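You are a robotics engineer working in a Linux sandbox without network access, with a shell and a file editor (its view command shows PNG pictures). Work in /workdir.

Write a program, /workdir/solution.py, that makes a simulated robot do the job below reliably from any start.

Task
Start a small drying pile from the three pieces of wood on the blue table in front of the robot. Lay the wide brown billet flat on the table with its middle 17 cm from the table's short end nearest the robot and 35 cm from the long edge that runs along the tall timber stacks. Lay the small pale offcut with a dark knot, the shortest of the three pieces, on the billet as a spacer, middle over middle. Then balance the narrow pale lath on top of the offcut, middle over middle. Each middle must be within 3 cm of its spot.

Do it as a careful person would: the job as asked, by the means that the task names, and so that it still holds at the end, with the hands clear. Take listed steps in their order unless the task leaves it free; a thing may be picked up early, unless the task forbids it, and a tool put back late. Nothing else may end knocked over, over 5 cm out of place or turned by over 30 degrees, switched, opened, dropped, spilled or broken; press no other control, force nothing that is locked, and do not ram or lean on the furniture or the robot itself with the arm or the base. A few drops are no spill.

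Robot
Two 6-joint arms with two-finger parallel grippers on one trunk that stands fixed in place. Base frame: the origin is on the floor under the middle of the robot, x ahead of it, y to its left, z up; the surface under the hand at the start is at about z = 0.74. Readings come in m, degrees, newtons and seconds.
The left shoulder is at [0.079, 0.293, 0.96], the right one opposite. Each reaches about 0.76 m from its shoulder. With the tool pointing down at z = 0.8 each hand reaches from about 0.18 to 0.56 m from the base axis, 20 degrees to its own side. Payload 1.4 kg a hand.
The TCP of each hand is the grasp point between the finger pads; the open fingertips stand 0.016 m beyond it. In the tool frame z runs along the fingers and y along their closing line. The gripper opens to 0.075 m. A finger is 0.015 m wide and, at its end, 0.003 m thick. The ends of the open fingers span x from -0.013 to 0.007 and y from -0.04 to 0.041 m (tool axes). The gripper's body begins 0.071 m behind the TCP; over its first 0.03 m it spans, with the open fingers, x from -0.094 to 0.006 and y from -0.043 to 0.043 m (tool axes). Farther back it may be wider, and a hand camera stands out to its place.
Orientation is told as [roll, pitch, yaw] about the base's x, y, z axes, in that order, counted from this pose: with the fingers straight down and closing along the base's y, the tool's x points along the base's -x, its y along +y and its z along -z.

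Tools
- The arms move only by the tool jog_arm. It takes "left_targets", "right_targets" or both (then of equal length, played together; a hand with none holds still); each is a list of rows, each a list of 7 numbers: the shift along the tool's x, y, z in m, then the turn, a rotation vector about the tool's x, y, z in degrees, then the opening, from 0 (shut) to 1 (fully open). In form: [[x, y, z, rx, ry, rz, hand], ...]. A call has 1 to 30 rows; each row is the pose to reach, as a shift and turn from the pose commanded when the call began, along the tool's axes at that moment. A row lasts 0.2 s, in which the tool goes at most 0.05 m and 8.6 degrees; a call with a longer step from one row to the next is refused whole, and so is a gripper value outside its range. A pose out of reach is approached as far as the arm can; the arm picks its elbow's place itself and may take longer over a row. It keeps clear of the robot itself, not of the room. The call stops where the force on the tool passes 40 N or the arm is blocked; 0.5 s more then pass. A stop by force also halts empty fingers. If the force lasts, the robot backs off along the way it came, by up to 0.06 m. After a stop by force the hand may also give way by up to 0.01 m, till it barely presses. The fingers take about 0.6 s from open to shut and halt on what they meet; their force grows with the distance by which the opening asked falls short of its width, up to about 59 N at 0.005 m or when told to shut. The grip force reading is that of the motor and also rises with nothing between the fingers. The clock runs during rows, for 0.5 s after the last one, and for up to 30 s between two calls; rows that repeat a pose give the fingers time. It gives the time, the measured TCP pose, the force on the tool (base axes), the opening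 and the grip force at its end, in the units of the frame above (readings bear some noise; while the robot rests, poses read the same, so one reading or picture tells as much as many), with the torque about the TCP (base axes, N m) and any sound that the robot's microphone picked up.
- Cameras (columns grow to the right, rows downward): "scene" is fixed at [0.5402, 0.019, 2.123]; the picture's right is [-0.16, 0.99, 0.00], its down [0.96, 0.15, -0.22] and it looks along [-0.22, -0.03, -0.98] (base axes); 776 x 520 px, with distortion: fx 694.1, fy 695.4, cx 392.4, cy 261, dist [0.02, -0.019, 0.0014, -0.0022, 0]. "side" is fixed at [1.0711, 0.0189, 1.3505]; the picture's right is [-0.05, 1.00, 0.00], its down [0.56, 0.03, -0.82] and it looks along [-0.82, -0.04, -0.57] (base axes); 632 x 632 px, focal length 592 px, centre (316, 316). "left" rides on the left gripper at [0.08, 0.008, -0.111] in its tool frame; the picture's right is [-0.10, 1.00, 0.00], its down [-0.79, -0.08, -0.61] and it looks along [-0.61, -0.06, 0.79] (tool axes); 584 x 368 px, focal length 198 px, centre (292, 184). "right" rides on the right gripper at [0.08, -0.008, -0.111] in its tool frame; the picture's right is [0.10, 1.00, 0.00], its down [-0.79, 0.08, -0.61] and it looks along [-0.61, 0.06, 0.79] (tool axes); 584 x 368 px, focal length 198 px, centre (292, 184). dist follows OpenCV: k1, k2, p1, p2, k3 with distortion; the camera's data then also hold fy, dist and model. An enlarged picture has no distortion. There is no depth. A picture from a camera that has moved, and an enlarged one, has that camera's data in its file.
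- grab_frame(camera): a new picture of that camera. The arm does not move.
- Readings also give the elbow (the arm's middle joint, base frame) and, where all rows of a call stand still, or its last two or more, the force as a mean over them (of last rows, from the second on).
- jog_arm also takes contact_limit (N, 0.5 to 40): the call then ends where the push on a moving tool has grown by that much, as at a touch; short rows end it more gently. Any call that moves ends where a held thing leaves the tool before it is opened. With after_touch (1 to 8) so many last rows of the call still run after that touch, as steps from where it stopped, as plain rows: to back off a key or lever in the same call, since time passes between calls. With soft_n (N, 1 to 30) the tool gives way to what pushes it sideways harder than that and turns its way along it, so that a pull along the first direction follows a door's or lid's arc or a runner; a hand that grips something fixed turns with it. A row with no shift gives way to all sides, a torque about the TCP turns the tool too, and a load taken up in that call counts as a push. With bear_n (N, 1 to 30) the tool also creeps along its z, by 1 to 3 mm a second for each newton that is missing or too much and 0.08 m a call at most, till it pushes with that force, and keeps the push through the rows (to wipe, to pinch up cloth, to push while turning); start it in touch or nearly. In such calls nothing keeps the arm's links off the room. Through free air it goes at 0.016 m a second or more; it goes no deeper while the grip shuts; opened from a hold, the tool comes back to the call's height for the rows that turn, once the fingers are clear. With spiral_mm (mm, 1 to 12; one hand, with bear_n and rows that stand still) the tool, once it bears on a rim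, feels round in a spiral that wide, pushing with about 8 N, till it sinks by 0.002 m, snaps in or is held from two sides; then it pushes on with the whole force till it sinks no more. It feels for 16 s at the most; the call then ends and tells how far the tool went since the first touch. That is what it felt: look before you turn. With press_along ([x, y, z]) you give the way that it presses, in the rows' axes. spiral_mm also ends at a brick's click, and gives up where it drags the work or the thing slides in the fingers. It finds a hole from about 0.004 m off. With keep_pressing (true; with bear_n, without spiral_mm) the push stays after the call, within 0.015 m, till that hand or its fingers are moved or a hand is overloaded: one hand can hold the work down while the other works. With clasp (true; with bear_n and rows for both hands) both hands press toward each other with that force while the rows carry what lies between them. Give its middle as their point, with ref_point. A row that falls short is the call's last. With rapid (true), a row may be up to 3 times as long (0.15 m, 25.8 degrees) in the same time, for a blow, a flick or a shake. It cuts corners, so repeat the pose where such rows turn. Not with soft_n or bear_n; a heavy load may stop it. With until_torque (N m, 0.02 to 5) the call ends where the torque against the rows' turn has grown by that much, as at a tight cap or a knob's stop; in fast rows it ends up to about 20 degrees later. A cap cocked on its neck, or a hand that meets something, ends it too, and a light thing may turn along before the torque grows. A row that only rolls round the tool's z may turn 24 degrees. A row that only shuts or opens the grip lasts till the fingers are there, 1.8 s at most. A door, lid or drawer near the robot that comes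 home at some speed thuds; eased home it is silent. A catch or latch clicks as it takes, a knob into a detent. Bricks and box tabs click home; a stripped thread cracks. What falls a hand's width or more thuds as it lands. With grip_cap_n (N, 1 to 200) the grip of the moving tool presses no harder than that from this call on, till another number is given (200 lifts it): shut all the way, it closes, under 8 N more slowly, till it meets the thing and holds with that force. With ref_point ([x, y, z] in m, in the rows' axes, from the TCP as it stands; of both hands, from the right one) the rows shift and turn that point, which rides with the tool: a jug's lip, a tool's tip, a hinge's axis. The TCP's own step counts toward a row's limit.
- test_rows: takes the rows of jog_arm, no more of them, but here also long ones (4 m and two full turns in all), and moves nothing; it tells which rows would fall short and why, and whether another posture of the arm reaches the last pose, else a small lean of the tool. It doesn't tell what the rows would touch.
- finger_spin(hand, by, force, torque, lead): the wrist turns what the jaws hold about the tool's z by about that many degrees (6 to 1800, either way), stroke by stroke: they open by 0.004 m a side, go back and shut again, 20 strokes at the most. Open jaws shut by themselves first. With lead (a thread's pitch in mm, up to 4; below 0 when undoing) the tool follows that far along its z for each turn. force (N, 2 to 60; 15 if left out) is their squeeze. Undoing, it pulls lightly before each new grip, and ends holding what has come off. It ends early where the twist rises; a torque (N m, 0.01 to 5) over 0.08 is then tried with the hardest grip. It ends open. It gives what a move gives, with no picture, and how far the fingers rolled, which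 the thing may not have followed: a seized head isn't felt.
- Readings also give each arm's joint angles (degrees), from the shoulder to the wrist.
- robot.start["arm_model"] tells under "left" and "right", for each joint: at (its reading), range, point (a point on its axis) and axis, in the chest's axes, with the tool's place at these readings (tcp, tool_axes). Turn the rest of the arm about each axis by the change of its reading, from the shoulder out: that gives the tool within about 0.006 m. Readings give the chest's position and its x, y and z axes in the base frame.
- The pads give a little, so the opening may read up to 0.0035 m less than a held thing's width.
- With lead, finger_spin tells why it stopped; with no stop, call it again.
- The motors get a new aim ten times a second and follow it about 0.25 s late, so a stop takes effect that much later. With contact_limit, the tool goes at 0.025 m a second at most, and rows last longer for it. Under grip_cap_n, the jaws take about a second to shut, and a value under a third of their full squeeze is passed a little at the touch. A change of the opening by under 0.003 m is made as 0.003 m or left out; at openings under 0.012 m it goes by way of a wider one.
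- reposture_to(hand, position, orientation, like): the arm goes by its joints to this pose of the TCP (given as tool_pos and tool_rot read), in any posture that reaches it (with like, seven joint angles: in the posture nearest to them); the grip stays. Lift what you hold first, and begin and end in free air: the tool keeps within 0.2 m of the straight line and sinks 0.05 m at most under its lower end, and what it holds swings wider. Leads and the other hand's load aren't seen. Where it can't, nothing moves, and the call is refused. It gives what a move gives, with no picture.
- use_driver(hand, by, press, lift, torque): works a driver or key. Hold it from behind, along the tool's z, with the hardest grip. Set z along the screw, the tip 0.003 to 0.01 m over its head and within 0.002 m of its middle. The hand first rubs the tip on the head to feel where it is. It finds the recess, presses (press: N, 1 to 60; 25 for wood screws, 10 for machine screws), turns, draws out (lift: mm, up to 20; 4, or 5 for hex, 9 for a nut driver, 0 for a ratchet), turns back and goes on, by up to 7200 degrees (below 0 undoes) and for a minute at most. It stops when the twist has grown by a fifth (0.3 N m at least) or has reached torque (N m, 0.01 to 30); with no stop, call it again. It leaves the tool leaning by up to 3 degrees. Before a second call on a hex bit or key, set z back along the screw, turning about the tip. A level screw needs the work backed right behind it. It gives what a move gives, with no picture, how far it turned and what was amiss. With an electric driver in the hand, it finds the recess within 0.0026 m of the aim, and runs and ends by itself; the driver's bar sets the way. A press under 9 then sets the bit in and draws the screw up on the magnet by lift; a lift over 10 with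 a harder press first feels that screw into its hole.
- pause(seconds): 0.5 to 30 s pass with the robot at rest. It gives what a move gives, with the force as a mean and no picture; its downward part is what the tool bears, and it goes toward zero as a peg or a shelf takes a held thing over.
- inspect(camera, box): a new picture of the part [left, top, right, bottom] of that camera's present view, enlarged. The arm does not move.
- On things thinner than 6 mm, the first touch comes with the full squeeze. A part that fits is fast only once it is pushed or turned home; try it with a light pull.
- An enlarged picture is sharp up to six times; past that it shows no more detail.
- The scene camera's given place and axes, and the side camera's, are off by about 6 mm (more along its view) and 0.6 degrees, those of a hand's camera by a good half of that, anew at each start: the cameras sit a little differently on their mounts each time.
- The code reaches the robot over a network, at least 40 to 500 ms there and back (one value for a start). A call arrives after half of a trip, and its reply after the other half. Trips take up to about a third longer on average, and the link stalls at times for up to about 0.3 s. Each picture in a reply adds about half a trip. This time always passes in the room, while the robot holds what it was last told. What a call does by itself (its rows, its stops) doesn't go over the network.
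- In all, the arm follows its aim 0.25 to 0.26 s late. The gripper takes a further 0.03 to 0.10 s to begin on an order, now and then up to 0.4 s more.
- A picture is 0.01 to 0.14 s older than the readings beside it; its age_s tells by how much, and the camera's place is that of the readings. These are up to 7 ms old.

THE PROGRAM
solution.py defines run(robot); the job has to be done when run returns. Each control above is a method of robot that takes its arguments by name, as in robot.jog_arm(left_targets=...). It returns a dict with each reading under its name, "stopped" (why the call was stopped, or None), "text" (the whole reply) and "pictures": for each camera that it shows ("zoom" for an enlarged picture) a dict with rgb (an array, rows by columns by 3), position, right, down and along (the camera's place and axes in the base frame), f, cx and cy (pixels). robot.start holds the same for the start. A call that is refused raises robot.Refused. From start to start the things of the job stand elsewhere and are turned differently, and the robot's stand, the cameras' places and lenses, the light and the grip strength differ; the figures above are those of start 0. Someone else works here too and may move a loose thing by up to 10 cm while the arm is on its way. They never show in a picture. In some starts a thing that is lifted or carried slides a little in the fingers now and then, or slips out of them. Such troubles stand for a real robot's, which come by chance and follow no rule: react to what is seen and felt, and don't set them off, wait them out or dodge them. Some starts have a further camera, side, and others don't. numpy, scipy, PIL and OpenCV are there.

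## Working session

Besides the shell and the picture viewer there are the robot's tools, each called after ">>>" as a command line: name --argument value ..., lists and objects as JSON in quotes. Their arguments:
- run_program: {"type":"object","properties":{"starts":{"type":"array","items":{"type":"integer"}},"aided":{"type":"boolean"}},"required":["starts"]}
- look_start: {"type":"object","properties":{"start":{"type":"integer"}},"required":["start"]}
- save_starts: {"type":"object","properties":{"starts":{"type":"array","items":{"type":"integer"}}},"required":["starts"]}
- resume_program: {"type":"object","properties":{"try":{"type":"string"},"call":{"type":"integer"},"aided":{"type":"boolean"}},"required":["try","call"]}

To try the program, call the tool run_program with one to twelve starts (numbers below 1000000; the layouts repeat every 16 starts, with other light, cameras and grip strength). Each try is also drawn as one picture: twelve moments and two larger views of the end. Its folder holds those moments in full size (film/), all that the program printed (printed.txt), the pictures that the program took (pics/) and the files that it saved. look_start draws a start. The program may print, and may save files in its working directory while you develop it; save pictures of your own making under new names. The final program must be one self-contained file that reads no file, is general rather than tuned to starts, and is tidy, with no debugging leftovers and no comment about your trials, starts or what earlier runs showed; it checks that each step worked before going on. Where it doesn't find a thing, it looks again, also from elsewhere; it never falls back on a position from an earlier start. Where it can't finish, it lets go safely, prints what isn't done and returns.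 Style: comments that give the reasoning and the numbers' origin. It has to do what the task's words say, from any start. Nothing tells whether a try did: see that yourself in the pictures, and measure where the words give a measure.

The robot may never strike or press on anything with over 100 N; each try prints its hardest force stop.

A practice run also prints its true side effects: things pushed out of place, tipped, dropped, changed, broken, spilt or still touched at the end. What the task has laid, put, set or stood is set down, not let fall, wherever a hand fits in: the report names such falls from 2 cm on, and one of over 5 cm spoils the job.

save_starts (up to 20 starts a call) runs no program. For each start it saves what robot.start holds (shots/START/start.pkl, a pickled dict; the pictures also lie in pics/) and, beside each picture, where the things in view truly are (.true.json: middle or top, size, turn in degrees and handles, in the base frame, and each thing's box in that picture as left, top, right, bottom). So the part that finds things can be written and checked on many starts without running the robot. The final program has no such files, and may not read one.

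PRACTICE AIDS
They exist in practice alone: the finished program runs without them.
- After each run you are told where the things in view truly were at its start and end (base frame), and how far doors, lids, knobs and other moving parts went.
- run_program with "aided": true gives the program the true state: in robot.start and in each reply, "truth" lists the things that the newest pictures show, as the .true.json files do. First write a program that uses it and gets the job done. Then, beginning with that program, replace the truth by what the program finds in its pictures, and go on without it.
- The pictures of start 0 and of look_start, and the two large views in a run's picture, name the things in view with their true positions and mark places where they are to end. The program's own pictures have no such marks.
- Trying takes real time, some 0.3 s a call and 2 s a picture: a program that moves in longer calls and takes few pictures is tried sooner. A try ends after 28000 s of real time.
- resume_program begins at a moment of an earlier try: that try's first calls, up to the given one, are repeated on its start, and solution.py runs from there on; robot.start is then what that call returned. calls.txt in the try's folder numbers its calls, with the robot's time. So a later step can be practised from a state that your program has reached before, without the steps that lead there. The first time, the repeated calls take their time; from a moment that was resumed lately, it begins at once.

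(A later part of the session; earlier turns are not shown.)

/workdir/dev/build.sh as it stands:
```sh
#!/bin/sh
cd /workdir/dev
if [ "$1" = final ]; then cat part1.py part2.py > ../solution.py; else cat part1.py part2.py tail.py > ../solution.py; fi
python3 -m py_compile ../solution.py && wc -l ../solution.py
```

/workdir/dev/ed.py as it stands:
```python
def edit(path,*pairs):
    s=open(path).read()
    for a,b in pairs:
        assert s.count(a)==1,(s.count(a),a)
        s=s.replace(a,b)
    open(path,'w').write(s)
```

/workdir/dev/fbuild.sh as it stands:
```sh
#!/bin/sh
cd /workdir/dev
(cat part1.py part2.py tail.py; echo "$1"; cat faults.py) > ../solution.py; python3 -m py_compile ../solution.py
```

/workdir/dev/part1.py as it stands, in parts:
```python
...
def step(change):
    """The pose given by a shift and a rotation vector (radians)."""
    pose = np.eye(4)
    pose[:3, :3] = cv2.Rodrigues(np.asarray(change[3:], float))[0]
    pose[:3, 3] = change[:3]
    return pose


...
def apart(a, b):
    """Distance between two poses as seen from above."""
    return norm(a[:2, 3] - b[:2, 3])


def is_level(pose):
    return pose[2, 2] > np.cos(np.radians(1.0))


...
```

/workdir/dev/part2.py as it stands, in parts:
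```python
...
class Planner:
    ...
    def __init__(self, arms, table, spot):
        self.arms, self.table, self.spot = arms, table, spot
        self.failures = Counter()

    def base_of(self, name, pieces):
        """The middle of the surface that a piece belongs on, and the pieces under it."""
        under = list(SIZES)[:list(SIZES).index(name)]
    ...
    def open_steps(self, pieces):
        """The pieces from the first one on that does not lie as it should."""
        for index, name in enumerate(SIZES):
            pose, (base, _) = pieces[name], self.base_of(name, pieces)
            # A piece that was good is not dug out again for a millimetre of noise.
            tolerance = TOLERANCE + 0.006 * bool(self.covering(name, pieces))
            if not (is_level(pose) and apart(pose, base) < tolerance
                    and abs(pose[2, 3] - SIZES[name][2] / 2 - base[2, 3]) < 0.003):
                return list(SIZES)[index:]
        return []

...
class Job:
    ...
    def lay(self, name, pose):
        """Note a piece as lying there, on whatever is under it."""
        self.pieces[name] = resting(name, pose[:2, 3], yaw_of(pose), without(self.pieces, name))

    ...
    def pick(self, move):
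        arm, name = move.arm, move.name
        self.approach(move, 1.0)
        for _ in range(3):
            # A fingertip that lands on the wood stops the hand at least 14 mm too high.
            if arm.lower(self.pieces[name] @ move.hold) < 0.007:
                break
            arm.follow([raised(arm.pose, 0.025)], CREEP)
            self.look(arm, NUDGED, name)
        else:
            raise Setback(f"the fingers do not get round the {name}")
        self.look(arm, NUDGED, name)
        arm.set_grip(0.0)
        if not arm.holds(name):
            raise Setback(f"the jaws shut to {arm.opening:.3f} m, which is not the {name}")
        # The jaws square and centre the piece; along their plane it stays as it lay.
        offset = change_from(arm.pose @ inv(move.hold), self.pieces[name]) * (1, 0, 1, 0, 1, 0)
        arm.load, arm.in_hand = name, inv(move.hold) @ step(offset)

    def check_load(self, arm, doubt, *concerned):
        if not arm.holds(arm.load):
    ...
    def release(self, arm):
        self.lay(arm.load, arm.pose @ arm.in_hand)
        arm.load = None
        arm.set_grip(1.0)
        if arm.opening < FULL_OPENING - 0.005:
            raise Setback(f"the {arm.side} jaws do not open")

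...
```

>>> run_program --starts '[40000,40001,40002,40003,40004,40005,40006,40007,40008,40009,40010,40011]'

```text
start 40000: the program ran to its end; ended at 208 s after 170 calls; force stops 0; side effects: none; picture: runs/036_start40000/film.png
truly, at the start (base frame, m): wide wooden billet middle [0.228, 0.066, 0.749], turned -180.0 degrees; far table top top [0.37, -0.03, 0.74], turned 90.0 degrees; wooden offcut middle [0.412, 0.29, 0.751], turned 90.0 degrees; short pale lath middle [0.44, -0.293, 0.751], turned 90.0 degrees
truly, at the end (base frame, m): wide wooden billet middle [0.377, -0.024, 0.749], turned 175.0 degrees; far table top top [0.37, -0.03, 0.74], turned 90.0 degrees; wooden offcut middle [0.377, -0.032, 0.77], turned 85.0 degrees; short pale lath middle [0.38, -0.034, 0.792], turned 174.0 degrees
The pile stands.

start 40001: the program ran to its end; ended at 197 s after 128 calls; force stops 0; side effects: wide wooden billet was let fall 4 cm into its place; picture: runs/036_start40001/film.png
truly, at the start (base frame, m): wide wooden billet middle [0.311, 0.023, 0.749], turned 180.0 degrees; far table top top [0.32, -0.08, 0.74], turned 90.0 degrees; wooden offcut middle [0.464, 0.176, 0.751], turned 90.0 degrees; short pale lath middle [0.456, -0.27, 0.751], turned 90.0 degrees
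truly, at the end (base frame, m): wide wooden billet middle [0.319, -0.075, 0.749], turned 150.0 degrees; far table top top [0.32, -0.08, 0.74], turned 90.0 degrees; wooden offcut middle [0.317, -0.075, 0.77], turned 61.0 degrees; short pale lath middle [0.316, -0.075, 0.792], turned 149.0 degrees
Setback: the right arm stopped: stopped in row 2 (right hand): the held thing left the tool; the commanded pose is now the measured one.
The pile stands.

start 40002: the program ran to its end; ended at 172 s after 150 calls; force stops 0; side effects: none; picture: runs/036_start40002/film.png
truly, at the start (base frame, m): wide wooden billet middle [0.271, -0.037, 0.749], turned 180.0 degrees; far table top top [0.37, -0.03, 0.74], turned 90.0 degrees; wooden offcut middle [0.341, 0.233, 0.751], turned 90.0 degrees; short pale lath middle [0.429, -0.297, 0.751], turned 90.0 degrees
truly, at the end (base frame, m): wide wooden billet middle [0.381, -0.018, 0.749], turned 155.0 degrees; far table top top [0.37, -0.03, 0.74], turned 90.0 degrees; wooden offcut middle [0.384, -0.016, 0.77], turned 64.0 degrees; short pale lath middle [0.386, -0.011, 0.792], turned 155.0 degrees
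The pile stands.

start 40003: the program ran to its end; ended at 250 s after 212 calls; force stops 0; side effects: none; picture: runs/036_start40003/film.png
truly, at the start (base frame, m): wide wooden billet middle [0.235, -0.136, 0.749], turned 180.0 degrees; far table top top [0.37, -0.13, 0.74], turned 90.0 degrees; wooden offcut middle [0.261, 0.174, 0.751], turned 90.0 degrees; short pale lath middle [0.467, -0.302, 0.751], turned 90.0 degrees
truly, at the end (base frame, m): wide wooden billet middle [0.372, -0.123, 0.749], turned 179.0 degrees; far table top top [0.37, -0.13, 0.74], turned 90.0 degrees; wooden offcut middle [0.372, -0.128, 0.77], turned -76.0 degrees; short pale lath middle [0.37, -0.125, 0.792], turned 180.0 degrees
The pile stands.

start 40004: the program ran to its end; ended at 237 s after 155 calls; force stops 0; side effects: none; picture: runs/036_start40004/film.png
truly, at the start (base frame, m): wide wooden billet middle [0.357, 0.035, 0.749], turned 180.0 degrees; far table top top [0.42, -0.03, 0.74], turned 90.0 degrees; wooden offcut middle [0.471, 0.266, 0.751], turned 90.0 degrees; short pale lath middle [0.538, -0.29, 0.751], turned 90.0 degrees
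truly, at the end (base frame, m): wide wooden billet middle [0.424, -0.027, 0.749], turned -180.0 degrees; far table top top [0.42, -0.03, 0.74], turned 90.0 degrees; wooden offcut middle [0.429, -0.035, 0.77], turned 90.0 degrees; short pale lath middle [0.432, -0.04, 0.792], turned -180.0 degrees
The pile stands.

start 40005: the program ran to its end; ended at 214 s after 151 calls; force stops 0; side effects: none; picture: runs/036_start40005/film.png
truly, at the start (base frame, m): wide wooden billet middle [0.368, -0.003, 0.749], turned 180.0 degrees; far table top top [0.42, -0.08, 0.74], turned 90.0 degrees; wooden offcut middle [0.478, 0.229, 0.751], turned 90.0 degrees; short pale lath middle [0.527, -0.365, 0.751], turned 90.0 degrees
truly, at the end (base frame, m): wide wooden billet middle [0.427, -0.074, 0.749], turned 180.0 degrees; far table top top [0.42, -0.08, 0.74], turned 90.0 degrees; wooden offcut middle [0.432, -0.076, 0.77], turned 89.0 degrees; short pale lath middle [0.433, -0.074, 0.792], turned -180.0 degrees
The pile stands.

start 40006: the program ran to its end; ended at 236 s after 154 calls; force stops 0; side effects: none; picture: runs/036_start40006/film.png
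truly, at the start (base frame, m): wide wooden billet middle [0.248, -0.122, 0.749], turned 180.0 degrees; far table top top [0.37, -0.13, 0.74], turned 90.0 degrees; wooden offcut middle [0.313, 0.162, 0.751], turned 90.0 degrees; short pale lath middle [0.437, -0.423, 0.751], turned 90.0 degrees
truly, at the end (base frame, m): wide wooden billet middle [0.374, -0.12, 0.749], turned 180.0 degrees; far table top top [0.37, -0.13, 0.74], turned 90.0 degrees; wooden offcut middle [0.376, -0.124, 0.77], turned -75.0 degrees; short pale lath middle [0.378, -0.119, 0.792], turned -180.0 degrees
The pile stands.

start 40007: the program ran to its end; ended at 241 s after 151 calls; force stops 0; side effects: none; picture: runs/036_start40007/film.png
truly, at the start (base frame, m): wide wooden billet middle [0.268, -0.035, 0.749], turned 180.0 degrees; far table top top [0.37, -0.08, 0.74], turned 90.0 degrees; wooden offcut middle [0.347, 0.237, 0.751], turned 90.0 degrees; short pale lath middle [0.515, -0.356, 0.751], turned 90.0 degrees
truly, at the end (base frame, m): wide wooden billet middle [0.374, -0.074, 0.749], turned 180.0 degrees; far table top top [0.37, -0.08, 0.74], turned 90.0 degrees; wooden offcut middle [0.375, -0.08, 0.77], turned 89.0 degrees; short pale lath middle [0.376, -0.081, 0.792], turned 179.0 degrees
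The pile stands.

start 40008: the program ran to its end; ended at 258 s after 200 calls; force stops 0; side effects: none; picture: runs/036_start40008/film.png
truly, at the start (base frame, m): wide wooden billet middle [0.405, -0.008, 0.749], turned 180.0 degrees; far table top top [0.37, -0.08, 0.74], turned 90.0 degrees; wooden offcut middle [0.52, 0.179, 0.751], turned 90.0 degrees; short pale lath middle [0.69, -0.29, 0.751], turned 90.0 degrees
truly, at the end (base frame, m): wide wooden billet middle [0.371, -0.075, 0.749], turned 180.0 degrees; far table top top [0.37, -0.08, 0.74], turned 90.0 degrees; wooden offcut middle [0.374, -0.082, 0.77], turned 90.0 degrees; short pale lath middle [0.373, -0.08, 0.792], turned 180.0 degrees
The pile stands.

start 40009: the program ran to its end; ended at 261 s after 209 calls; force stops 0; side effects: none; picture: runs/036_start40009/film.png
truly, at the start (base frame, m): wide wooden billet middle [0.186, -0.086, 0.749], turned 180.0 degrees; far table top top [0.32, -0.08, 0.74], turned 90.0 degrees; wooden offcut middle [0.332, 0.193, 0.751], turned 90.0 degrees; short pale lath middle [0.346, -0.366, 0.751], turned 90.0 degrees
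truly, at the end (base frame, m): wide wooden billet middle [0.321, -0.076, 0.749], turned -160.0 degrees; far table top top [0.32, -0.08, 0.74], turned 90.0 degrees; wooden offcut middle [0.322, -0.076, 0.77], turned 109.0 degrees; short pale lath middle [0.322, -0.074, 0.792], turned -160.0 degrees
The pile stands.

start 40010: the program ran to its end; ended at 182 s after 153 calls; force stops 0; side effects: none; picture: runs/036_start40010/film.png
truly, at the start (base frame, m): wide wooden billet middle [0.34, 0.1, 0.749], turned -180.0 degrees; far table top top [0.47, 0.02, 0.74], turned 90.0 degrees; wooden offcut middle [0.463, 0.282, 0.751], turned 90.0 degrees; short pale lath middle [0.609, -0.277, 0.751], turned 90.0 degrees
truly, at the end (base frame, m): wide wooden billet middle [0.475, 0.035, 0.749], turned 145.0 degrees; far table top top [0.47, 0.02, 0.74], turned 90.0 degrees; wooden offcut middle [0.476, 0.034, 0.77], turned 55.0 degrees; short pale lath middle [0.48, 0.035, 0.792], turned 146.0 degrees
The pile stands.

start 40011: the program ran to its end; ended at 228 s after 168 calls; force stops 0; side effects: none; picture: runs/036_start40011/film.png
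truly, at the start (base frame, m): wide wooden billet middle [0.241, 0.027, 0.749], turned 180.0 degrees; far table top top [0.37, -0.08, 0.74], turned 90.0 degrees; wooden offcut middle [0.456, 0.238, 0.751], turned 90.0 degrees; short pale lath middle [0.505, -0.358, 0.751], turned 90.0 degrees
truly, at the end (base frame, m): wide wooden billet middle [0.372, -0.075, 0.749], turned -180.0 degrees; far table top top [0.37, -0.08, 0.74], turned 90.0 degrees; wooden offcut middle [0.373, -0.074, 0.77], turned 90.0 degrees; short pale lath middle [0.371, -0.07, 0.792], turned -180.0 degrees
Setback: the fingertips have slid off the billet.
The pile stands.
```

```bash
cd /workdir/runs/036_start40001; ls; ls pics | head -60; sed -n 1,70p calls.txt | cut -c1-260
```

```text
calls.txt
film
film.png
pics
printed.txt
solution.py
000_left.json
000_left.png
000_right.json
000_right.png
000_scene.json
000_scene.png
000_side.json
000_side.png
004_scene.json
004_scene.png
007_left.json
007_left.png
008_scene.json
008_scene.png
012_right.json
012_right.png
013_scene.json
013_scene.png
017_right.json
017_right.png
018_scene.json
018_scene.png
020_right.json
020_right.png
021_scene.json
021_scene.png
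033_right.json
033_right.png
034_scene.json
034_scene.png
039_right.json
039_right.png
040_scene.json
040_scene.png
042_right.json
042_right.png
043_scene.json
043_scene.png
049_scene.json
049_scene.png
051_left.json
051_left.png
052_scene.json
052_scene.png
054_left.json
054_left.png
055_scene.json
055_scene.png
069_left.json
069_left.png
070_scene.json
070_scene.png
075_left.json
075_left.png
076_scene.json
076_scene.png
078_left.json
078_left.png
080_scene.json
080_scene.png
1 4.5 s jog_arm
2 7.5 s jog_arm
3 7.8 s grab_frame
4 18.0 s jog_arm
5 18.3 s grab_frame
6 18.8 s grab_frame
7 22.7 s jog_arm
8 27.8 s jog_arm
9 28.1 s grab_frame
10 28.6 s grab_frame
11 32.5 s jog_arm
12 41.1 s jog_arm
13 41.4 s grab_frame
14 41.9 s grab_frame
15 44.4 s jog_arm
16 44.7 s grab_frame
17 45.2 s grab_frame
18 47.0 s jog_arm
19 48.2 s jog_arm
20 49.4 s jog_arm
21 50.7 s jog_arm
22 52.0 s jog_arm
23 53.2 s jog_arm
24 54.4 s jog_arm
25 55.6 s jog_arm
26 56.8 s jog_arm
27 57.1 s grab_frame
28 57.5 s grab_frame
29 60.0 s jog_arm
30 61.8 s jog_arm
31 63.4 s jog_arm
32 63.7 s grab_frame
33 64.2 s grab_frame
34 68.3 s jog_arm
35 68.6 s grab_frame
36 69.1 s grab_frame
37 71.3 s jog_arm
38 72.9 s jog_arm
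39 75.0 s jog_arm
40 78.6 s jog_arm
41 79.0 s grab_frame
42 82.7 s jog_arm
43 83.0 s grab_frame
44 83.4 s grab_frame
45 86.0 s jog_arm
46 86.3 s grab_frame
47 86.8 s grab_frame
48 88.5 s jog_arm
49 89.7 s jog_arm
50 90.9 s jog_arm
51 92.2 s jog_arm
52 93.4 s jog_arm
53 94.7 s jog_arm
54 95.9 s jog_arm
55 97.1 s jog_arm
56 98.4 s jog_arm
57 99.6 s jog_arm
58 100.8 s jog_arm
59 101.2 s grab_frame
60 101.6 s grab_frame
61 103.6 s jog_arm
62 105.5 s jog_arm
63 107.1 s jog_arm
64 107.4 s grab_frame
65 107.9 s grab_frame
66 113.3 s jog_arm
67 113.7 s grab_frame
68 114.2 s grab_frame
69 116.1 s jog_arm
70 117.3 s jog_arm
```

View /workdir/runs/036_start40001/film.png

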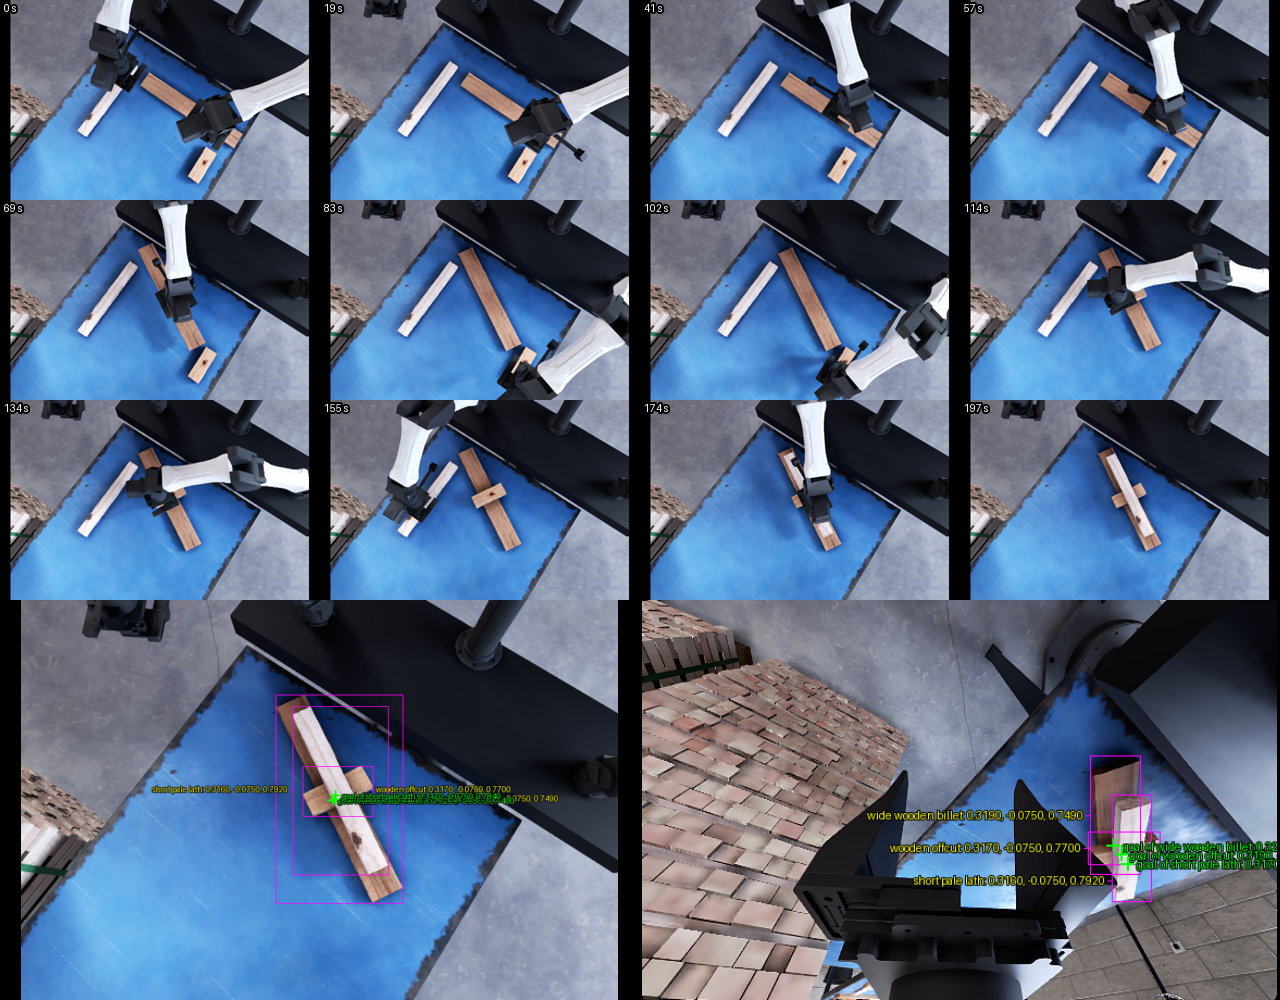

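```bash
cd /workdir/dev; python3 - <<'E'
from ed import edit
edit('part2.py',
('''        self.failures = Counter()
''','''        self.failures = Counter()
        # Taken up but not set down since.  One that fell is laid anew wherever it landed.
        self.unlaid = set()
'''),
('''            if not (is_level(pose) and apart(pose, base) < tolerance
''','''            if not (name not in self.unlaid and is_level(pose) and apart(pose, base) < tolerance
'''),
('''        arm.load, arm.in_hand = name, inv(move.hold) @ step(offset)
''','''        arm.load, arm.in_hand = name, inv(move.hold) @ step(offset)
        self.planner.unlaid.add(name)
'''),
('''        self.lay(arm.load, arm.pose @ arm.in_hand)
''','''        self.lay(arm.load, arm.pose @ arm.in_hand)
        self.planner.unlaid.remove(arm.load)
'''))
E
sh build.sh; python3 - <<'E'
from PIL import Image
ims=[Image.open(f'/workdir/runs/036_start40001/pics/{n}.png').convert('RGB') for n in ('033_right','039_right','042_right')]
o=Image.new('RGB',(584*3,368)); [o.paste(i,(584*k,0)) for k,i in enumerate(ims)]; o.save('/workdir/pics/o2.png')
E
```

```text
1438 ../solution.py
```

View /workdir/pics/o2.png

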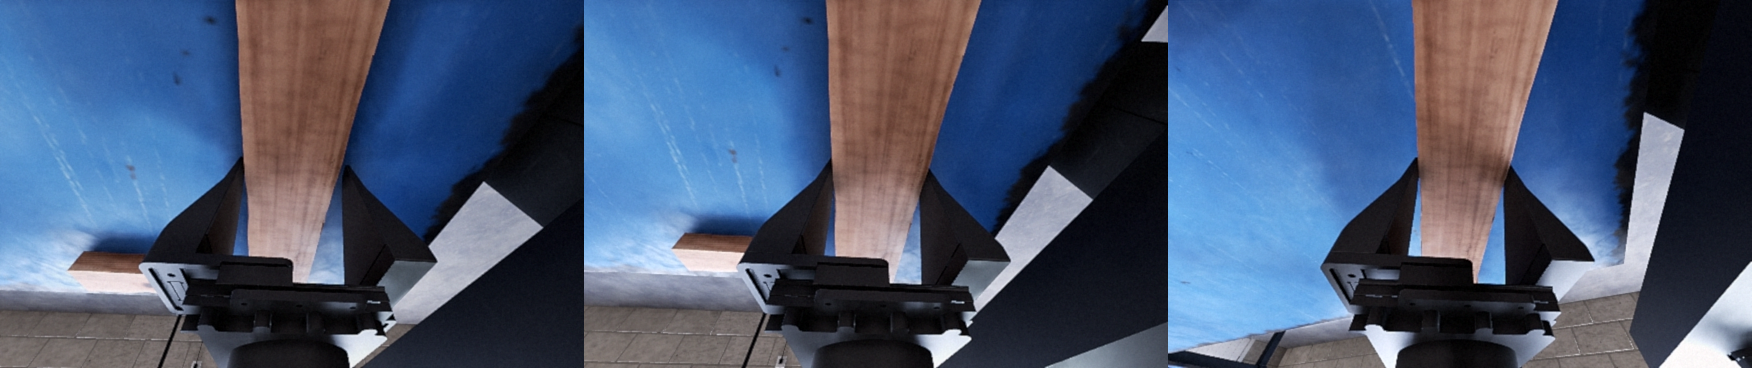

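>>> run_program --starts '[40001]'

```text
start 40001: the program ran to its end; ended at 224 s after 149 calls; force stops 0; side effects: none; picture: runs/037_start40001/film.png
truly, at the start (base frame, m): wide wooden billet middle [0.311, 0.023, 0.749], turned 180.0 degrees; far table top top [0.32, -0.08, 0.74], turned 90.0 degrees; wooden offcut middle [0.464, 0.176, 0.751], turned 90.0 degrees; short pale lath middle [0.456, -0.27, 0.751], turned 90.0 degrees
truly, at the end (base frame, m): wide wooden billet middle [0.317, -0.08, 0.749], turned 150.0 degrees; far table top top [0.32, -0.08, 0.74], turned 90.0 degrees; wooden offcut middle [0.316, -0.081, 0.77], turned 61.0 degrees; short pale lath middle [0.315, -0.08, 0.792], turned 149.0 degrees
carry billet right 0 0 0; carry offcut left 0 0 0; carry lath right 0 0 0; The pile stands.
clock 223.2
```

```bash
cd /workdir; sed -n 10,50p runs/037_start40001/trace.txt | cut -c1-260; cat > solution.py <<'E'
def run(robot):
    print({k:v for k,v in robot.start.items() if k not in ('pictures','arm_model')})
E
```

```text
   jog 35.1 r 11 [211.4  85.8  10.9] [ 1.7 -1.2 59.3  1. ]  -> [ 275.1 -529.8  930.6] [-1.0, -1.8, 31.3] F [-2.9, 2.8, -2.1] w 0.0749 0.0   
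== carry ('billet', 'right', 0, 0, 0) cost 1.1 [307. -77. 749.] 60
   jog 43.5 r 15 [-312.5  455.6   74.1] [ -0.1  -0.3 -58.7   1. ]  -> [311.9  21.9 861.9] [-2.2, -1.2, 89.3] F [-4.9, -7.5, -0.7] w 0.0749 0.0   
look#4 r dhand [ 1.1 -4.9 -4.8] [-0.7 -0.6 -0.4] drift [-7.9 -4.7 -3.2] [-1.1  1.5 -0.6] | b [299.3  21.8 749. ] [ 0.  -0.  89.6] | l [ 443.9 -272.9  751. ] [-0.   0.  -0.1] | o [453.8 174.8 751.5] [ 0.   0.  -0.3] 
   jog 46.6 r 5 [-5.1  6.7 65. ] [-0.7  0.1 -1.   1. ]  -> [312.3  28.7 799.8] [-1.9, -1.4, 90.2] F [0.0, -0.7, 1.7] w 0.0749 0.0   
look#5 r dhand [ 1.1 -0.7 -0.3] [-0.2  0.1  0. ] drift [-6.8 -5.4 -3.5] [-1.2  1.6 -0.5] | b [299.1  22.  749. ] [ 0.  -0.  89.7] | l [ 443.9 -272.9  751. ] [-0.   0.  -0.1] | o [454.  174.8 751.5] [ 0.   0.  -0.3] 
   jog 49.0 r 2 [-0.2  5.1  3.8] [-0.3  0.1 -0.1  1. ]  -> [307.9  28.5 796.2] [-1.7, -1.2, 90.6] F [1.1, -0.5, 0.2] w 0.0749 0.1   
   jog 50.4 r 2 [1.2 2.1 3.9] [-0.1  0.   0.4  1. ]  -> [306.9  27.6 792.6] [-1.5, -1.0, 90.6] F [-0.6, -0.3, 1.3] w 0.0749 0.0   
   jog 51.6 r 2 [0.3 1.1 4. ] [ 0.1 -0.2  0.4  1. ]  -> [304.5  27.5 788.4] [-1.6, -1.2, 90.2] F [-0.1, -0.6, 2.3] w 0.0749 0.1   
   jog 52.8 r 2 [ 0.2 -1.3  4. ] [ 0. -0. -0.  1.]  -> [304.8  27.3 784.8] [-1.6, -1.1, 90.2] F [-0.5, -0.9, 1.0] w 0.0749 0.0   
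   jog 54.0 r 2 [-0. -1.  4.] [ 0.  -0.1 -0.   1. ]  -> [305.6  27.1 779.2] [-1.5, -1.0, 90.1] F [-0.5, -1.4, 1.3] w 0.0749 0.0   
   jog 55.3 r 2 [-0.2 -0.2  4. ] [ 0.1 -0.2 -0.1  1. ]  -> [305.4  28.6 775.7] [-1.6, -1.1, 90.2] F [0.9, 2.4, 0.5] w 0.0749 0.0   
   jog 56.5 r 2 [ 1.3 -0.4  4. ] [ 0.  -0.1 -0.   1. ]  -> [306.8  28.6 772.5] [-1.8, -1.4, 90.0] F [1.2, 1.1, 1.8] w 0.0749 0.1   
   jog 57.8 r 2 [1.3 1.  3.9] [-0.2  0.2 -0.2  1. ]  -> [306.1  27.9 769. ] [-1.8, -1.5, 90.1] F [0.4, -0.3, 1.1] w 0.0749 0.0   
   jog 59.0 r 2 [0.6 0.3 4. ] [-0.2  0.3 -0.1  1. ]  -> [305.6  26.2 764.3] [-1.6, -1.2, 90.5] F [0.4, -0.6, 2.4] w 0.0749 0.1   
  lower above 0.8 lateral [-0.3 -1.2]
look#6 r dhand [-1.2 -0.   0.8] [-0.   0.   0.2] drift [-8.  -5.5 -2.7] [-1.3  1.7 -0.3] | b [299.2  21.9 749. ] [ 0.  -0.  89.7] | l [ 443.9 -272.9  751. ] [-0.   0.  -0.1] | o [453.9 174.7 751.5] [ 0.   0.  -0.4] 
   jog 61.6 r 2 [0. 0. 0.] [0. 0. 0. 0.]  -> [305.7  26.4 764. ] [-1.5, -1.1, 90.5] F [1.0, 0.9, 1.8] w 0.065 58.7   
   jog 63.5 r 5 [ -0.5  -0.7 -25. ] [-0.  0.  0.  0.]  -> [301.6  22.  768.9] [-0.5, -0.1, 90.4] F [-0.6, -1.1, -5.1] w 0.065 59.1   
   jog 65.1 r 4 [ -4.4  -4.3 -20.1] [ 1.  -1.  -0.1  0. ]  -> [303.3  25.  787.3] [-0.7, -0.5, 90.4] F [1.0, 1.0, -5.0] w 0.065 59.0   
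look#7 r dhand [ 0.9 -0.8  0.6] [-0.1  0.1 -0.1] drift [-7.1 -6.2 -2.1] [-1.3  1.7 -0.5] | b [295.2  21.1 772.8] [ 1.   0.3 89.8] | l [ 443.9 -272.9  751. ] [-0.   0.  -0.1] | o [453.8 174.8 751.5] [ 0.   0.  -0.4] 
   jog 70.0 r 13 [ 97.4  -9.3 -24.8] [ 0.6 -0.6 29.8  0. ]  -> [314.4 -71.7 817.3] [-0.7, -1.9, 61.2] F [-2.2, -0.9, -3.7] w 0.065 58.6   
look#8 r dhand [-2.3  1.2  0.2] [-0.   0.1  0.3] drift [-9.4 -5.  -1.9] [-1.3  1.8 -0.2] | b [305.9 -73.5 801.8] [ 0.3  0.1 60.8] | l [ 444. -273.  751.] [-0.   0.  -0.1] | o [453.9 174.8 751.5] [ 0.   0.  -0.4] 
   jog 72.6 r 2 [ 2.6 -2.5  3.9] [ 0.3 -0.1  0.8  0. ]  -> [316.2 -73.7 814.3] [-0.8, -2.4, 60.2] F [2.0, 2.4, -4.4] w 0.065 59.0   
   jog 73.8 r 2 [2.8 0.7 3.9] [ 0.1  0.3 -0.1  0. ]  -> [314.5 -75.2 811.1] [-1.0, -2.2, 60.3] F [2.5, 1.6, -4.4] w 0.065 58.9   
   jog 75.0 r 2 [0.6 0.  4. ] [-0.1  0.1 -0.   0. ]  -> [315.  -74.3 809. ] [-1.1, -2.7, 60.4] F [1.0, 1.5, -2.5] w 0.065 59.1   
   jog 76.3 r 2 [1.7 0.  3.9] [-0.2  0.6  0.1  0. ]  -> [315.  -74.2 808.6] [-1.1, -2.7, 60.2] F [-0.7, -0.6, -1.3] w 0.065 59.3   
   jog 77.6 r 2 [ 1.8 -0.   3.9] [-0.2  0.6 -0.1  0. ]  -> [313.4 -76.9 803.7] [-0.8, -1.8, 60.2] F [-1.5, -0.8, -1.7] w 0.065 58.8   
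   jog 78.9 r 2 [-1.4 -0.1  4. ] [ 0.1 -0.3 -0.1  0. ]  -> [314.9 -75.5 798.8] [-0.9, -1.9, 60.2] F [1.0, 0.8, -1.8] w 0.065 58.8   
   jog 80.1 r 2 [0.5 0.5 4. ] [ 0.  -0.2 -0.1  0. ]  -> [315.2 -74.9 797.8] [-1.0, -2.2, 60.2] F [-0.3, 0.8, -1.1] w 0.065 58.9   
   jog 81.3 r 2 [1.2 0.5 3.9] [-0.1  0.1 -0.1  0. ]  -> [313.3 -76.3 793.3] [-1.0, -2.1, 60.3] F [-0.1, -0.5, -0.9] w 0.065 58.7   
   jog 82.6 r 2 [-1.  -0.5  4. ] [-0.1  0.  -0.   0. ]  -> [313.6 -76.3 788.9] [-0.9, -2.2, 60.6] F [-1.4, -0.8, -2.2] w 0.065 58.8   
   jog 83.9 r 2 [-0.8 -0.2  4. ] [0.  0.1 0.3 0. ]  -> [312.  -77.7 782.9] [-0.6, -1.4, 60.6] F [-2.5, -2.4, -2.3] w 0.065 58.4   
   jog 85.1 r 2 [-2.9 -1.   4.1] [ 0.3 -0.7  0.3  0. ]  -> [316.1 -73.9 780.1] [-1.0, -2.4, 60.2] F [-1.5, -0.2, -1.8] w 0.065 59.0   
   jog 86.3 r 2 [2.5 0.8 3.9] [-0.1  0.3 -0.1  0. ]  -> [316.1 -73.7 778.9] [-1.1, -2.7, 60.3] F [0.2, 0.9, -1.3] w 0.065 59.2   
   jog 87.5 r 2 [2.7 0.7 3.2] [-0.2  0.6 -0.   0. ]  -> [314.4 -76.1 774.6] [-0.9, -1.9, 60.2] F [-1.0, 0.8, -1.1] w 0.065 58.9   
  lower above -2.0 lateral [ 0.1 -0.5]
look#9 r dhand [-0.   0.   0.1] [-0.  0. -0.] drift [-9.4 -5.  -1.8] [-1.3  1.8 -0.2] | b [306.  -78.3 759.5] [ 0.1  0.4 59.8] | l [ 443.8 -272.9  751. ] [-0.   0.  -0.1] | o [453.9 174.7 751.5] [ 0.   0.  -0.5] 
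   jog 90.2 r 2 [-1.4 -0.1  4.1] [ 0.1 -0.4 -0.2  0. ]  -> [313.6 -76.8 769. ] [-0.7, -1.4, 60.2] F [-2.0, -1.3, -1.2] w 0.065 58.8   
   jog 91.4 r 2 [-1.2  0.   4. ] [ 0.2 -0.9 -0.1  0. ]  -> [313.6 -77.8 764.9] [-1.1, -1.9, 60.5] F [0.3, 1.9, -2.0] w 0.065 59.0   
   jog 92.6 r 2 [-2.   0.5  4.1] [-0.2 -0.4  0.2  0. ]  -> [313.5 -77.7 764.5] [-1.1, -1.9, 60.5] F [-1.5, -1.5, 0.1] w 0.065 59.0   
```

>>> resume_program --try "036_start40001" --call 37

```text
start 40001: the program ran to its end; ended at 71 s after 0 calls; force stops 0; side effects: wide wooden billet was let fall 4 cm into its place; picture: runs/038_start40001/film.png
truly, at the start (base frame, m): wide wooden billet middle [0.311, 0.023, 0.749], turned 180.0 degrees; far table top top [0.32, -0.08, 0.74], turned 90.0 degrees; wooden offcut middle [0.464, 0.176, 0.751], turned 90.0 degrees; short pale lath middle [0.456, -0.27, 0.751], turned 90.0 degrees
truly, at the end (base frame, m): wide wooden billet middle [0.319, -0.075, 0.749], turned 150.0 degrees; far table top top [0.32, -0.08, 0.74], turned 90.0 degrees; wooden offcut middle [0.464, 0.176, 0.751], turned 90.0 degrees; short pale lath middle [0.456, -0.27, 0.751], turned 90.0 degrees
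{'stopped': 'stopped in row 2 (right hand): the held thing left the tool; the commanded pose is now the measured one', 'text': "clock: 71.3\nleft_tool_pos: [0.2684, 0.526, 0.9363]\nleft_tool_rot: [0.5, -1.3, -28.2]\nleft_force: [-1.8, -1.7, -0.8]\nleft_ft_torque: [0.04, -0.01, 0.04]\nleft_grip_width: 0.0749\nleft_grip_force: 0.1\nleft_joint angles: [-40.2, 10.6, 0.0, 102.7, 65.8, 88.9, -68.4]\nleft_elbow: [0.112, 0.344, 1.2189]\nright_tool_pos: [0.3157, -0.075, 0.816]\nright_tool_rot: [-0.8, -2.3, 59.9]\nright_force: [-0.4, 0.0, -1.4]\nright_ft_torque: [-0.01, -0.02, 0.0]\nright_grip_width: 0.0\nright_grip_force: 41.5\nright_joint angles: [43.5, 30.9, 0.0, 103.5, 43.1, 90.1, -16.4]\nright_elbow: [0.1728, -0.1929, 1.1869]\nright joints allow a turn about the tool's z of: [140.0, -100.0]\nchest position: [-0.0001, -0.0002, 0.9602]\nchest axes: [[1.0, 0.0, 0.0], [0.0, 1.0, 0.0], [0.0, 0.0, 1.0]]\nstopped in row 2 (right hand): the held thing left the tool; the commanded pose is now the measured one", 'clock': 71.3, 'left_tool_pos': [0.2684, 0.526, 0.9363], 'left_tool_rot': [0.5, -1.3, -28.2], 'left_force': [-1.8, -1.7, -0.8], 'left_ft_torque': [0.04, -0.01, 0.04], 'left_grip_width': 0.0749, 'left_grip_force': 0.1, 'left_joint angles': [-40.2, 10.6, 0.0, 102.7, 65.8, 88.9, -68.4], 'left_elbow': [0.112, 0.344, 1.2189], 'right_tool_pos': [0.3157, -0.075, 0.816], 'right_tool_rot': [-0.8, -2.3, 59.9], 'right_force': [-0.4, 0.0, -1.4], 'right_ft_torque': [-0.01, -0.02, 0.0], 'right_grip_width': 0.0, 'right_grip_force': 41.5, 'right_joint angles': [43.5, 30.9, 0.0, 103.5, 43.1, 90.1, -16.4], 'right_elbow': [0.1728, -0.1929, 1.1869], "right joints allow a turn about the tool's z of": [140.0, -100.0], 'chest position': [-0.0001, -0.0002, 0.9602], 'chest axes': [[1.0, 0.0, 0.0], [0.0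, 1.0, 0.0], [0.0, 0.0, 1.0]], 'stopped in row 2 (right hand)': 'the held thing left the tool; the commanded pose is now the measured one'}
```

>>> resume_program --try "036_start40001" --call 34

```text
start 40001: the program ran to its end; ended at 68 s after 0 calls; force stops 0; side effects: billet m6 is still touched; picture: runs/039_start40001/film.png
truly, at the start (base frame, m): wide wooden billet middle [0.311, 0.023, 0.749], turned 180.0 degrees; far table top top [0.32, -0.08, 0.74], turned 90.0 degrees; wooden offcut middle [0.464, 0.176, 0.751], turned 90.0 degrees; short pale lath middle [0.456, -0.27, 0.751], turned 90.0 degrees
truly, at the end (base frame, m): wide wooden billet middle [0.316, -0.071, 0.797], turned 151.0 degrees; far table top top [0.32, -0.08, 0.74], turned 90.0 degrees; wooden offcut middle [0.464, 0.176, 0.751], turned 90.0 degrees; short pale lath middle [0.456, -0.27, 0.751], turned 90.0 degrees
{'stopped': None, 'text': "clock: 68.3\nleft_tool_pos: [0.2684, 0.526, 0.9363]\nleft_tool_rot: [0.5, -1.3, -28.2]\nleft_force: [-1.8, -1.7, -0.8]\nleft_ft_torque: [0.04, 0.0, 0.04]\nleft_grip_width: 0.0749\nleft_grip_force: 0.1\nleft_joint angles: [-40.2, 10.6, 0.0, 102.7, 65.8, 88.9, -68.4]\nleft_elbow: [0.112, 0.344, 1.2189]\nright_tool_pos: [0.3127, -0.0708, 0.8161]\nright_tool_rot: [-0.6, -1.7, 60.7]\nright_force: [2.9, 3.6, -3.9]\nright_ft_torque: [-0.07, 0.02, 0.04]\nright_grip_width: 0.065\nright_grip_force: 58.3\nright_joint angles: [44.3, 31.5, 0.0, 102.6, 44.1, 90.1, -16.3]\nright_elbow: [0.1728, -0.1899, 1.1849]\nright joints allow a turn about the tool's z of: [140.0, -100.0]\nchest position: [-0.0001, -0.0002, 0.9602]\nchest axes: [[1.0, 0.0, 0.0], [0.0, 1.0, 0.0], [0.0, 0.0, 1.0]]", 'clock': 68.3, 'left_tool_pos':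 [0.2684, 0.526, 0.9363], 'left_tool_rot': [0.5, -1.3, -28.2], 'left_force': [-1.8, -1.7, -0.8], 'left_ft_torque': [0.04, 0.0, 0.04], 'left_grip_width': 0.0749, 'left_grip_force': 0.1, 'left_joint angles': [-40.2, 10.6, 0.0, 102.7, 65.8, 88.9, -68.4], 'left_elbow': [0.112, 0.344, 1.2189], 'right_tool_pos': [0.3127, -0.0708, 0.8161], 'right_tool_rot': [-0.6, -1.7, 60.7], 'right_force': [2.9, 3.6, -3.9], 'right_ft_torque': [-0.07, 0.02, 0.04], 'right_grip_width': 0.065, 'right_grip_force': 58.3, 'right_joint angles': [44.3, 31.5, 0.0, 102.6, 44.1, 90.1, -16.3], 'right_elbow': [0.1728, -0.1899, 1.1849], "right joints allow a turn about the tool's z of": [140.0, -100.0], 'chest position': [-0.0001, -0.0002, 0.9602], 'chest axes': [[1.0, 0.0, 0.0], [0.0, 1.0, 0.0], [0.0, 0.0, 1.0]]}
```

```bash
cd /workdir/dev; sh fbuild.sh "FAULT='drop'; SEED=5; VICTIMS=['billet','offcut','lath','lath']; WHEN=(1.25,1.45); DIST=(0.02,0.1); TURN=20"
```

```text
(no output)
```

>>> run_program --starts '[19020,19021,19022,19023,19024,19025,19026,19027,19028,19029,19030,19031]' --aided true

```text
start 19020: the program ran to its end; ended at 75 s after 38 calls; force stops 0; side effects: none; picture: runs/040_start19020/film.png
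truly, at the start (base frame, m): wide wooden billet middle [0.261, -0.041, 0.749], turned 180.0 degrees; far table top top [0.37, -0.08, 0.74], turned 90.0 degrees; wooden offcut middle [0.294, 0.219, 0.751], turned 90.0 degrees; short pale lath middle [0.444, -0.393, 0.751], turned 90.0 degrees
truly, at the end (base frame, m): wide wooden billet middle [0.261, -0.041, 0.749], turned 180.0 degrees; far table top top [0.37, -0.08, 0.74], turned 90.0 degrees; wooden offcut middle [0.294, 0.219, 0.751], turned 90.0 degrees; short pale lath middle [0.444, -0.393, 0.751], turned 90.0 degrees
victim lath
Setback: cannot find the billet.
Setback: cannot find the billet.
Setback: cannot find the billet.
Setback: cannot find the billet.
Not done: laying the billet, the offcut, the lath.
clock 74.6

start 19021: the program ran to its end; ended at 229 s after 191 calls; force stops 0; side effects: none; picture: runs/040_start19021/film.png
truly, at the start (base frame, m): wide wooden billet middle [0.317, -0.018, 0.749], turned -180.0 degrees; far table top top [0.42, -0.03, 0.74], turned 90.0 degrees; wooden offcut middle [0.425, 0.264, 0.751], turned 90.0 degrees; short pale lath middle [0.569, -0.161, 0.751], turned 90.0 degrees
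truly, at the end (base frame, m): wide wooden billet middle [0.421, -0.024, 0.749], turned 140.0 degrees; far table top top [0.42, -0.03, 0.74], turned 90.0 degrees; wooden offcut middle [0.422, -0.023, 0.77], turned 50.0 degrees; short pale lath middle [0.421, -0.023, 0.792], turned 140.0 degrees
victim offcut
carry billet left 0 180 0; carry offcut left 0 0 -18; Setback: the offcut has slipped out of the fingers.
carry offcut right 0 180 0; carry lath right 0 0 -25; The pile stands.
clock 228.4

start 19022: the program ran to its end; ended at 261 s after 204 calls; force stops 0; side effects: none; picture: runs/040_start19022/film.png
truly, at the start (base frame, m): wide wooden billet middle [0.241, -0.055, 0.749], turned 180.0 degrees; far table top top [0.37, -0.08, 0.74], turned 90.0 degrees; wooden offcut middle [0.341, 0.24, 0.751], turned 90.0 degrees; short pale lath middle [0.509, -0.394, 0.751], turned 90.0 degrees
truly, at the end (base frame, m): wide wooden billet middle [0.37, -0.08, 0.749], turned 180.0 degrees; far table top top [0.37, -0.08, 0.74], turned 90.0 degrees; wooden offcut middle [0.371, -0.086, 0.77], turned 89.0 degrees; short pale lath middle [0.371, -0.089, 0.792], turned 179.0 degrees
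victim billet
draw billet right draw 10; carry billet right 0 0 0; Setback: the billet has slipped out of the fingers.
carry billet right 0 0 -10; carry offcut left 0 0 -10; carry lath right 0 0 0; The pile stands.
clock 260.8

start 19023: the program ran to its end; ended at 248 s after 202 calls; force stops 0; side effects: none; picture: runs/040_start19023/film.png
truly, at the start (base frame, m): wide wooden billet middle [0.235, -0.031, 0.749], turned 180.0 degrees; far table top top [0.37, -0.08, 0.74], turned 90.0 degrees; wooden offcut middle [0.433, 0.197, 0.751], turned 90.0 degrees; short pale lath middle [0.518, -0.247, 0.751], turned 90.0 degrees
truly, at the end (base frame, m): wide wooden billet middle [0.377, -0.071, 0.749], turned 145.0 degrees; far table top top [0.37, -0.08, 0.74], turned 90.0 degrees; wooden offcut middle [0.376, -0.075, 0.77], turned 55.0 degrees; short pale lath middle [0.381, -0.071, 0.792], turned 145.0 degrees
victim billet
draw billet left draw 10; carry billet right 0 0 0; Setback: the billet has slipped out of the fingers.
carry billet right 0 0 -10; carry offcut left 0 0 -18; carry lath right 0 0 -10; The pile stands.
clock 247.8

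start 19024: the program ran to its end; ended at 272 s after 208 calls; force stops 0; side effects: none; picture: runs/040_start19024/film.png
truly, at the start (base frame, m): wide wooden billet middle [0.228, 0.066, 0.749], turned -180.0 degrees; far table top top [0.37, -0.03, 0.74], turned 90.0 degrees; wooden offcut middle [0.412, 0.29, 0.751], turned 90.0 degrees; short pale lath middle [0.44, -0.293, 0.751], turned 90.0 degrees
truly, at the end (base frame, m): wide wooden billet middle [0.369, -0.027, 0.749], turned -179.0 degrees; far table top top [0.37, -0.03, 0.74], turned 90.0 degrees; wooden offcut middle [0.369, -0.03, 0.77], turned 91.0 degrees; short pale lath middle [0.369, -0.027, 0.792], turned -179.0 degrees
victim offcut
draw billet left draw 10; carry billet left 0 180 0; carry offcut left 0 0 0; Setback: the offcut has slipped out of the fingers.
carry offcut right 0 0 0; carry lath right 0 0 0; The pile stands.
clock 271.8

start 19025: the program ran to its end; ended at 262 s after 150 calls; force stops 0; side effects: none; picture: runs/040_start19025/film.png
truly, at the start (base frame, m): wide wooden billet middle [0.311, 0.023, 0.749], turned 180.0 degrees; far table top top [0.32, -0.08, 0.74], turned 90.0 degrees; wooden offcut middle [0.464, 0.176, 0.751], turned 90.0 degrees; short pale lath middle [0.456, -0.27, 0.751], turned 90.0 degrees
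truly, at the end (base frame, m): wide wooden billet middle [0.32, -0.078, 0.749], turned 145.0 degrees; far table top top [0.32, -0.08, 0.74], turned 90.0 degrees; wooden offcut middle [0.321, -0.08, 0.77], turned 55.0 degrees; short pale lath middle [0.32, -0.079, 0.792], turned 145.0 degrees
victim lath
carry billet right 0 0 0; carry offcut left 0 0 -10; carry lath right 0 0 0; The pile stands.
clock 261.0

start 19026: the program ran to its end; ended at 184 s after 144 calls; force stops 0; side effects: none; picture: runs/040_start19026/film.png
truly, at the start (base frame, m): wide wooden billet middle [0.271, -0.037, 0.749], turned 180.0 degrees; far table top top [0.37, -0.03, 0.74], turned 90.0 degrees; wooden offcut middle [0.341, 0.233, 0.751], turned 90.0 degrees; short pale lath middle [0.429, -0.297, 0.751], turned 90.0 degrees
truly, at the end (base frame, m): wide wooden billet middle [0.373, -0.028, 0.749], turned 156.0 degrees; far table top top [0.37, -0.03, 0.74], turned 90.0 degrees; wooden offcut middle [0.373, -0.029, 0.77], turned 66.0 degrees; short pale lath middle [0.37, -0.029, 0.792], turned 156.0 degrees
victim lath
carry billet left 0 180 0; carry offcut left 0 0 0; carry lath right 0 0 0; The pile stands.
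clock 183.7

start 19027: the program ran to its end; ended at 377 s after 239 calls; force stops 0; side effects: none; picture: runs/040_start19027/film.png
truly, at the start (base frame, m): wide wooden billet middle [0.235, -0.136, 0.749], turned 180.0 degrees; far table top top [0.37, -0.13, 0.74], turned 90.0 degrees; wooden offcut middle [0.261, 0.174, 0.751], turned 90.0 degrees; short pale lath middle [0.467, -0.302, 0.751], turned 90.0 degrees
truly, at the end (base frame, m): wide wooden billet middle [0.37, -0.129, 0.749], turned 180.0 degrees; far table top top [0.37, -0.13, 0.74], turned 90.0 degrees; wooden offcut middle [0.372, -0.132, 0.77], turned 151.0 degrees; short pale lath middle [0.367, -0.131, 0.792], turned 180.0 degrees
victim billet
carry lath right 0 0 0; draw billet right draw 18; carry billet right 0 0 -18; Setback: the billet has slipped out of the fingers.
carry billet right 0 0 0; carry offcut left 0 0 10; carry lath right 0 0 0; The pile stands.
clock 376.0

start 19028: the program ran to its end; ended at 230 s after 194 calls; force stops 0; side effects: none; picture: runs/040_start19028/film.png
truly, at the start (base frame, m): wide wooden billet middle [0.357, 0.035, 0.749], turned 180.0 degrees; far table top top [0.42, -0.03, 0.74], turned 90.0 degrees; wooden offcut middle [0.471, 0.266, 0.751], turned 90.0 degrees; short pale lath middle [0.538, -0.29, 0.751], turned 90.0 degrees
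truly, at the end (base frame, m): wide wooden billet middle [0.421, -0.029, 0.749], turned 180.0 degrees; far table top top [0.42, -0.03, 0.74], turned 90.0 degrees; wooden offcut middle [0.421, -0.032, 0.77], turned 90.0 degrees; short pale lath middle [0.42, -0.035, 0.792], turned 179.0 degrees
victim offcut
carry billet right 0 0 0; carry offcut left 0 0 -10; Setback: the offcut has slipped out of the fingers.
carry offcut right 0 0 0; carry lath right 0 0 -10; The pile stands.
clock 229.9

start 19029: the program ran to its end; ended at 237 s after 191 calls; force stops 0; side effects: none; picture: runs/040_start19029/film.png
truly, at the start (base frame, m): wide wooden billet middle [0.368, -0.003, 0.749], turned 180.0 degrees; far table top top [0.42, -0.08, 0.74], turned 90.0 degrees; wooden offcut middle [0.478, 0.229, 0.751], turned 90.0 degrees; short pale lath middle [0.527, -0.365, 0.751], turned 90.0 degrees
truly, at the end (base frame, m): wide wooden billet middle [0.421, -0.076, 0.749], turned 180.0 degrees; far table top top [0.42, -0.08, 0.74], turned 90.0 degrees; wooden offcut middle [0.426, -0.075, 0.77], turned 89.0 degrees; short pale lath middle [0.427, -0.078, 0.792], turned -180.0 degrees
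victim lath
carry billet right 0 0 0; carry offcut left 0 0 -25; carry lath right 0 0 -10; Setback: the lath has slipped out of the fingers.
carry lath right 0 0 0; The pile stands.
clock 236.4

start 19030: the program ran to its end; ended at 221 s after 190 calls; force stops 0; side effects: none; picture: runs/040_start19030/film.png
truly, at the start (base frame, m): wide wooden billet middle [0.248, -0.122, 0.749], turned 180.0 degrees; far table top top [0.37, -0.13, 0.74], turned 90.0 degrees; wooden offcut middle [0.313, 0.162, 0.751], turned 90.0 degrees; short pale lath middle [0.437, -0.423, 0.751], turned 90.0 degrees
truly, at the end (base frame, m): wide wooden billet middle [0.373, -0.121, 0.749], turned 180.0 degrees; far table top top [0.37, -0.13, 0.74], turned 90.0 degrees; wooden offcut middle [0.375, -0.122, 0.77], turned -75.0 degrees; short pale lath middle [0.374, -0.123, 0.792], turned 179.0 degrees
victim lath
carry billet right 0 0 0; carry offcut left 0 0 10; carry lath right 0 0 0; Setback: the lath has slipped out of the fingers.
carry lath right 0 0 -10; The pile stands.
clock 220.6

start 19031: the program ran to its end; ended at 223 s after 184 calls; force stops 0; side effects: none; picture: runs/040_start19031/film.png
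truly, at the start (base frame, m): wide wooden billet middle [0.268, -0.035, 0.749], turned 180.0 degrees; far table top top [0.37, -0.08, 0.74], turned 90.0 degrees; wooden offcut middle [0.347, 0.237, 0.751], turned 90.0 degrees; short pale lath middle [0.515, -0.356, 0.751], turned 90.0 degrees
truly, at the end (base frame, m): wide wooden billet middle [0.374, -0.077, 0.749], turned 180.0 degrees; far table top top [0.37, -0.08, 0.74], turned 90.0 degrees; wooden offcut middle [0.378, -0.088, 0.77], turned 90.0 degrees; short pale lath middle [0.377, -0.09, 0.792], turned 180.0 degrees
victim lath
carry billet right 0 0 0; carry offcut left 0 0 -18; carry lath right 0 0 -10; Setback: the lath has slipped out of the fingers.
carry lath right 0 0 0; The pile stands.
clock 222.8
```

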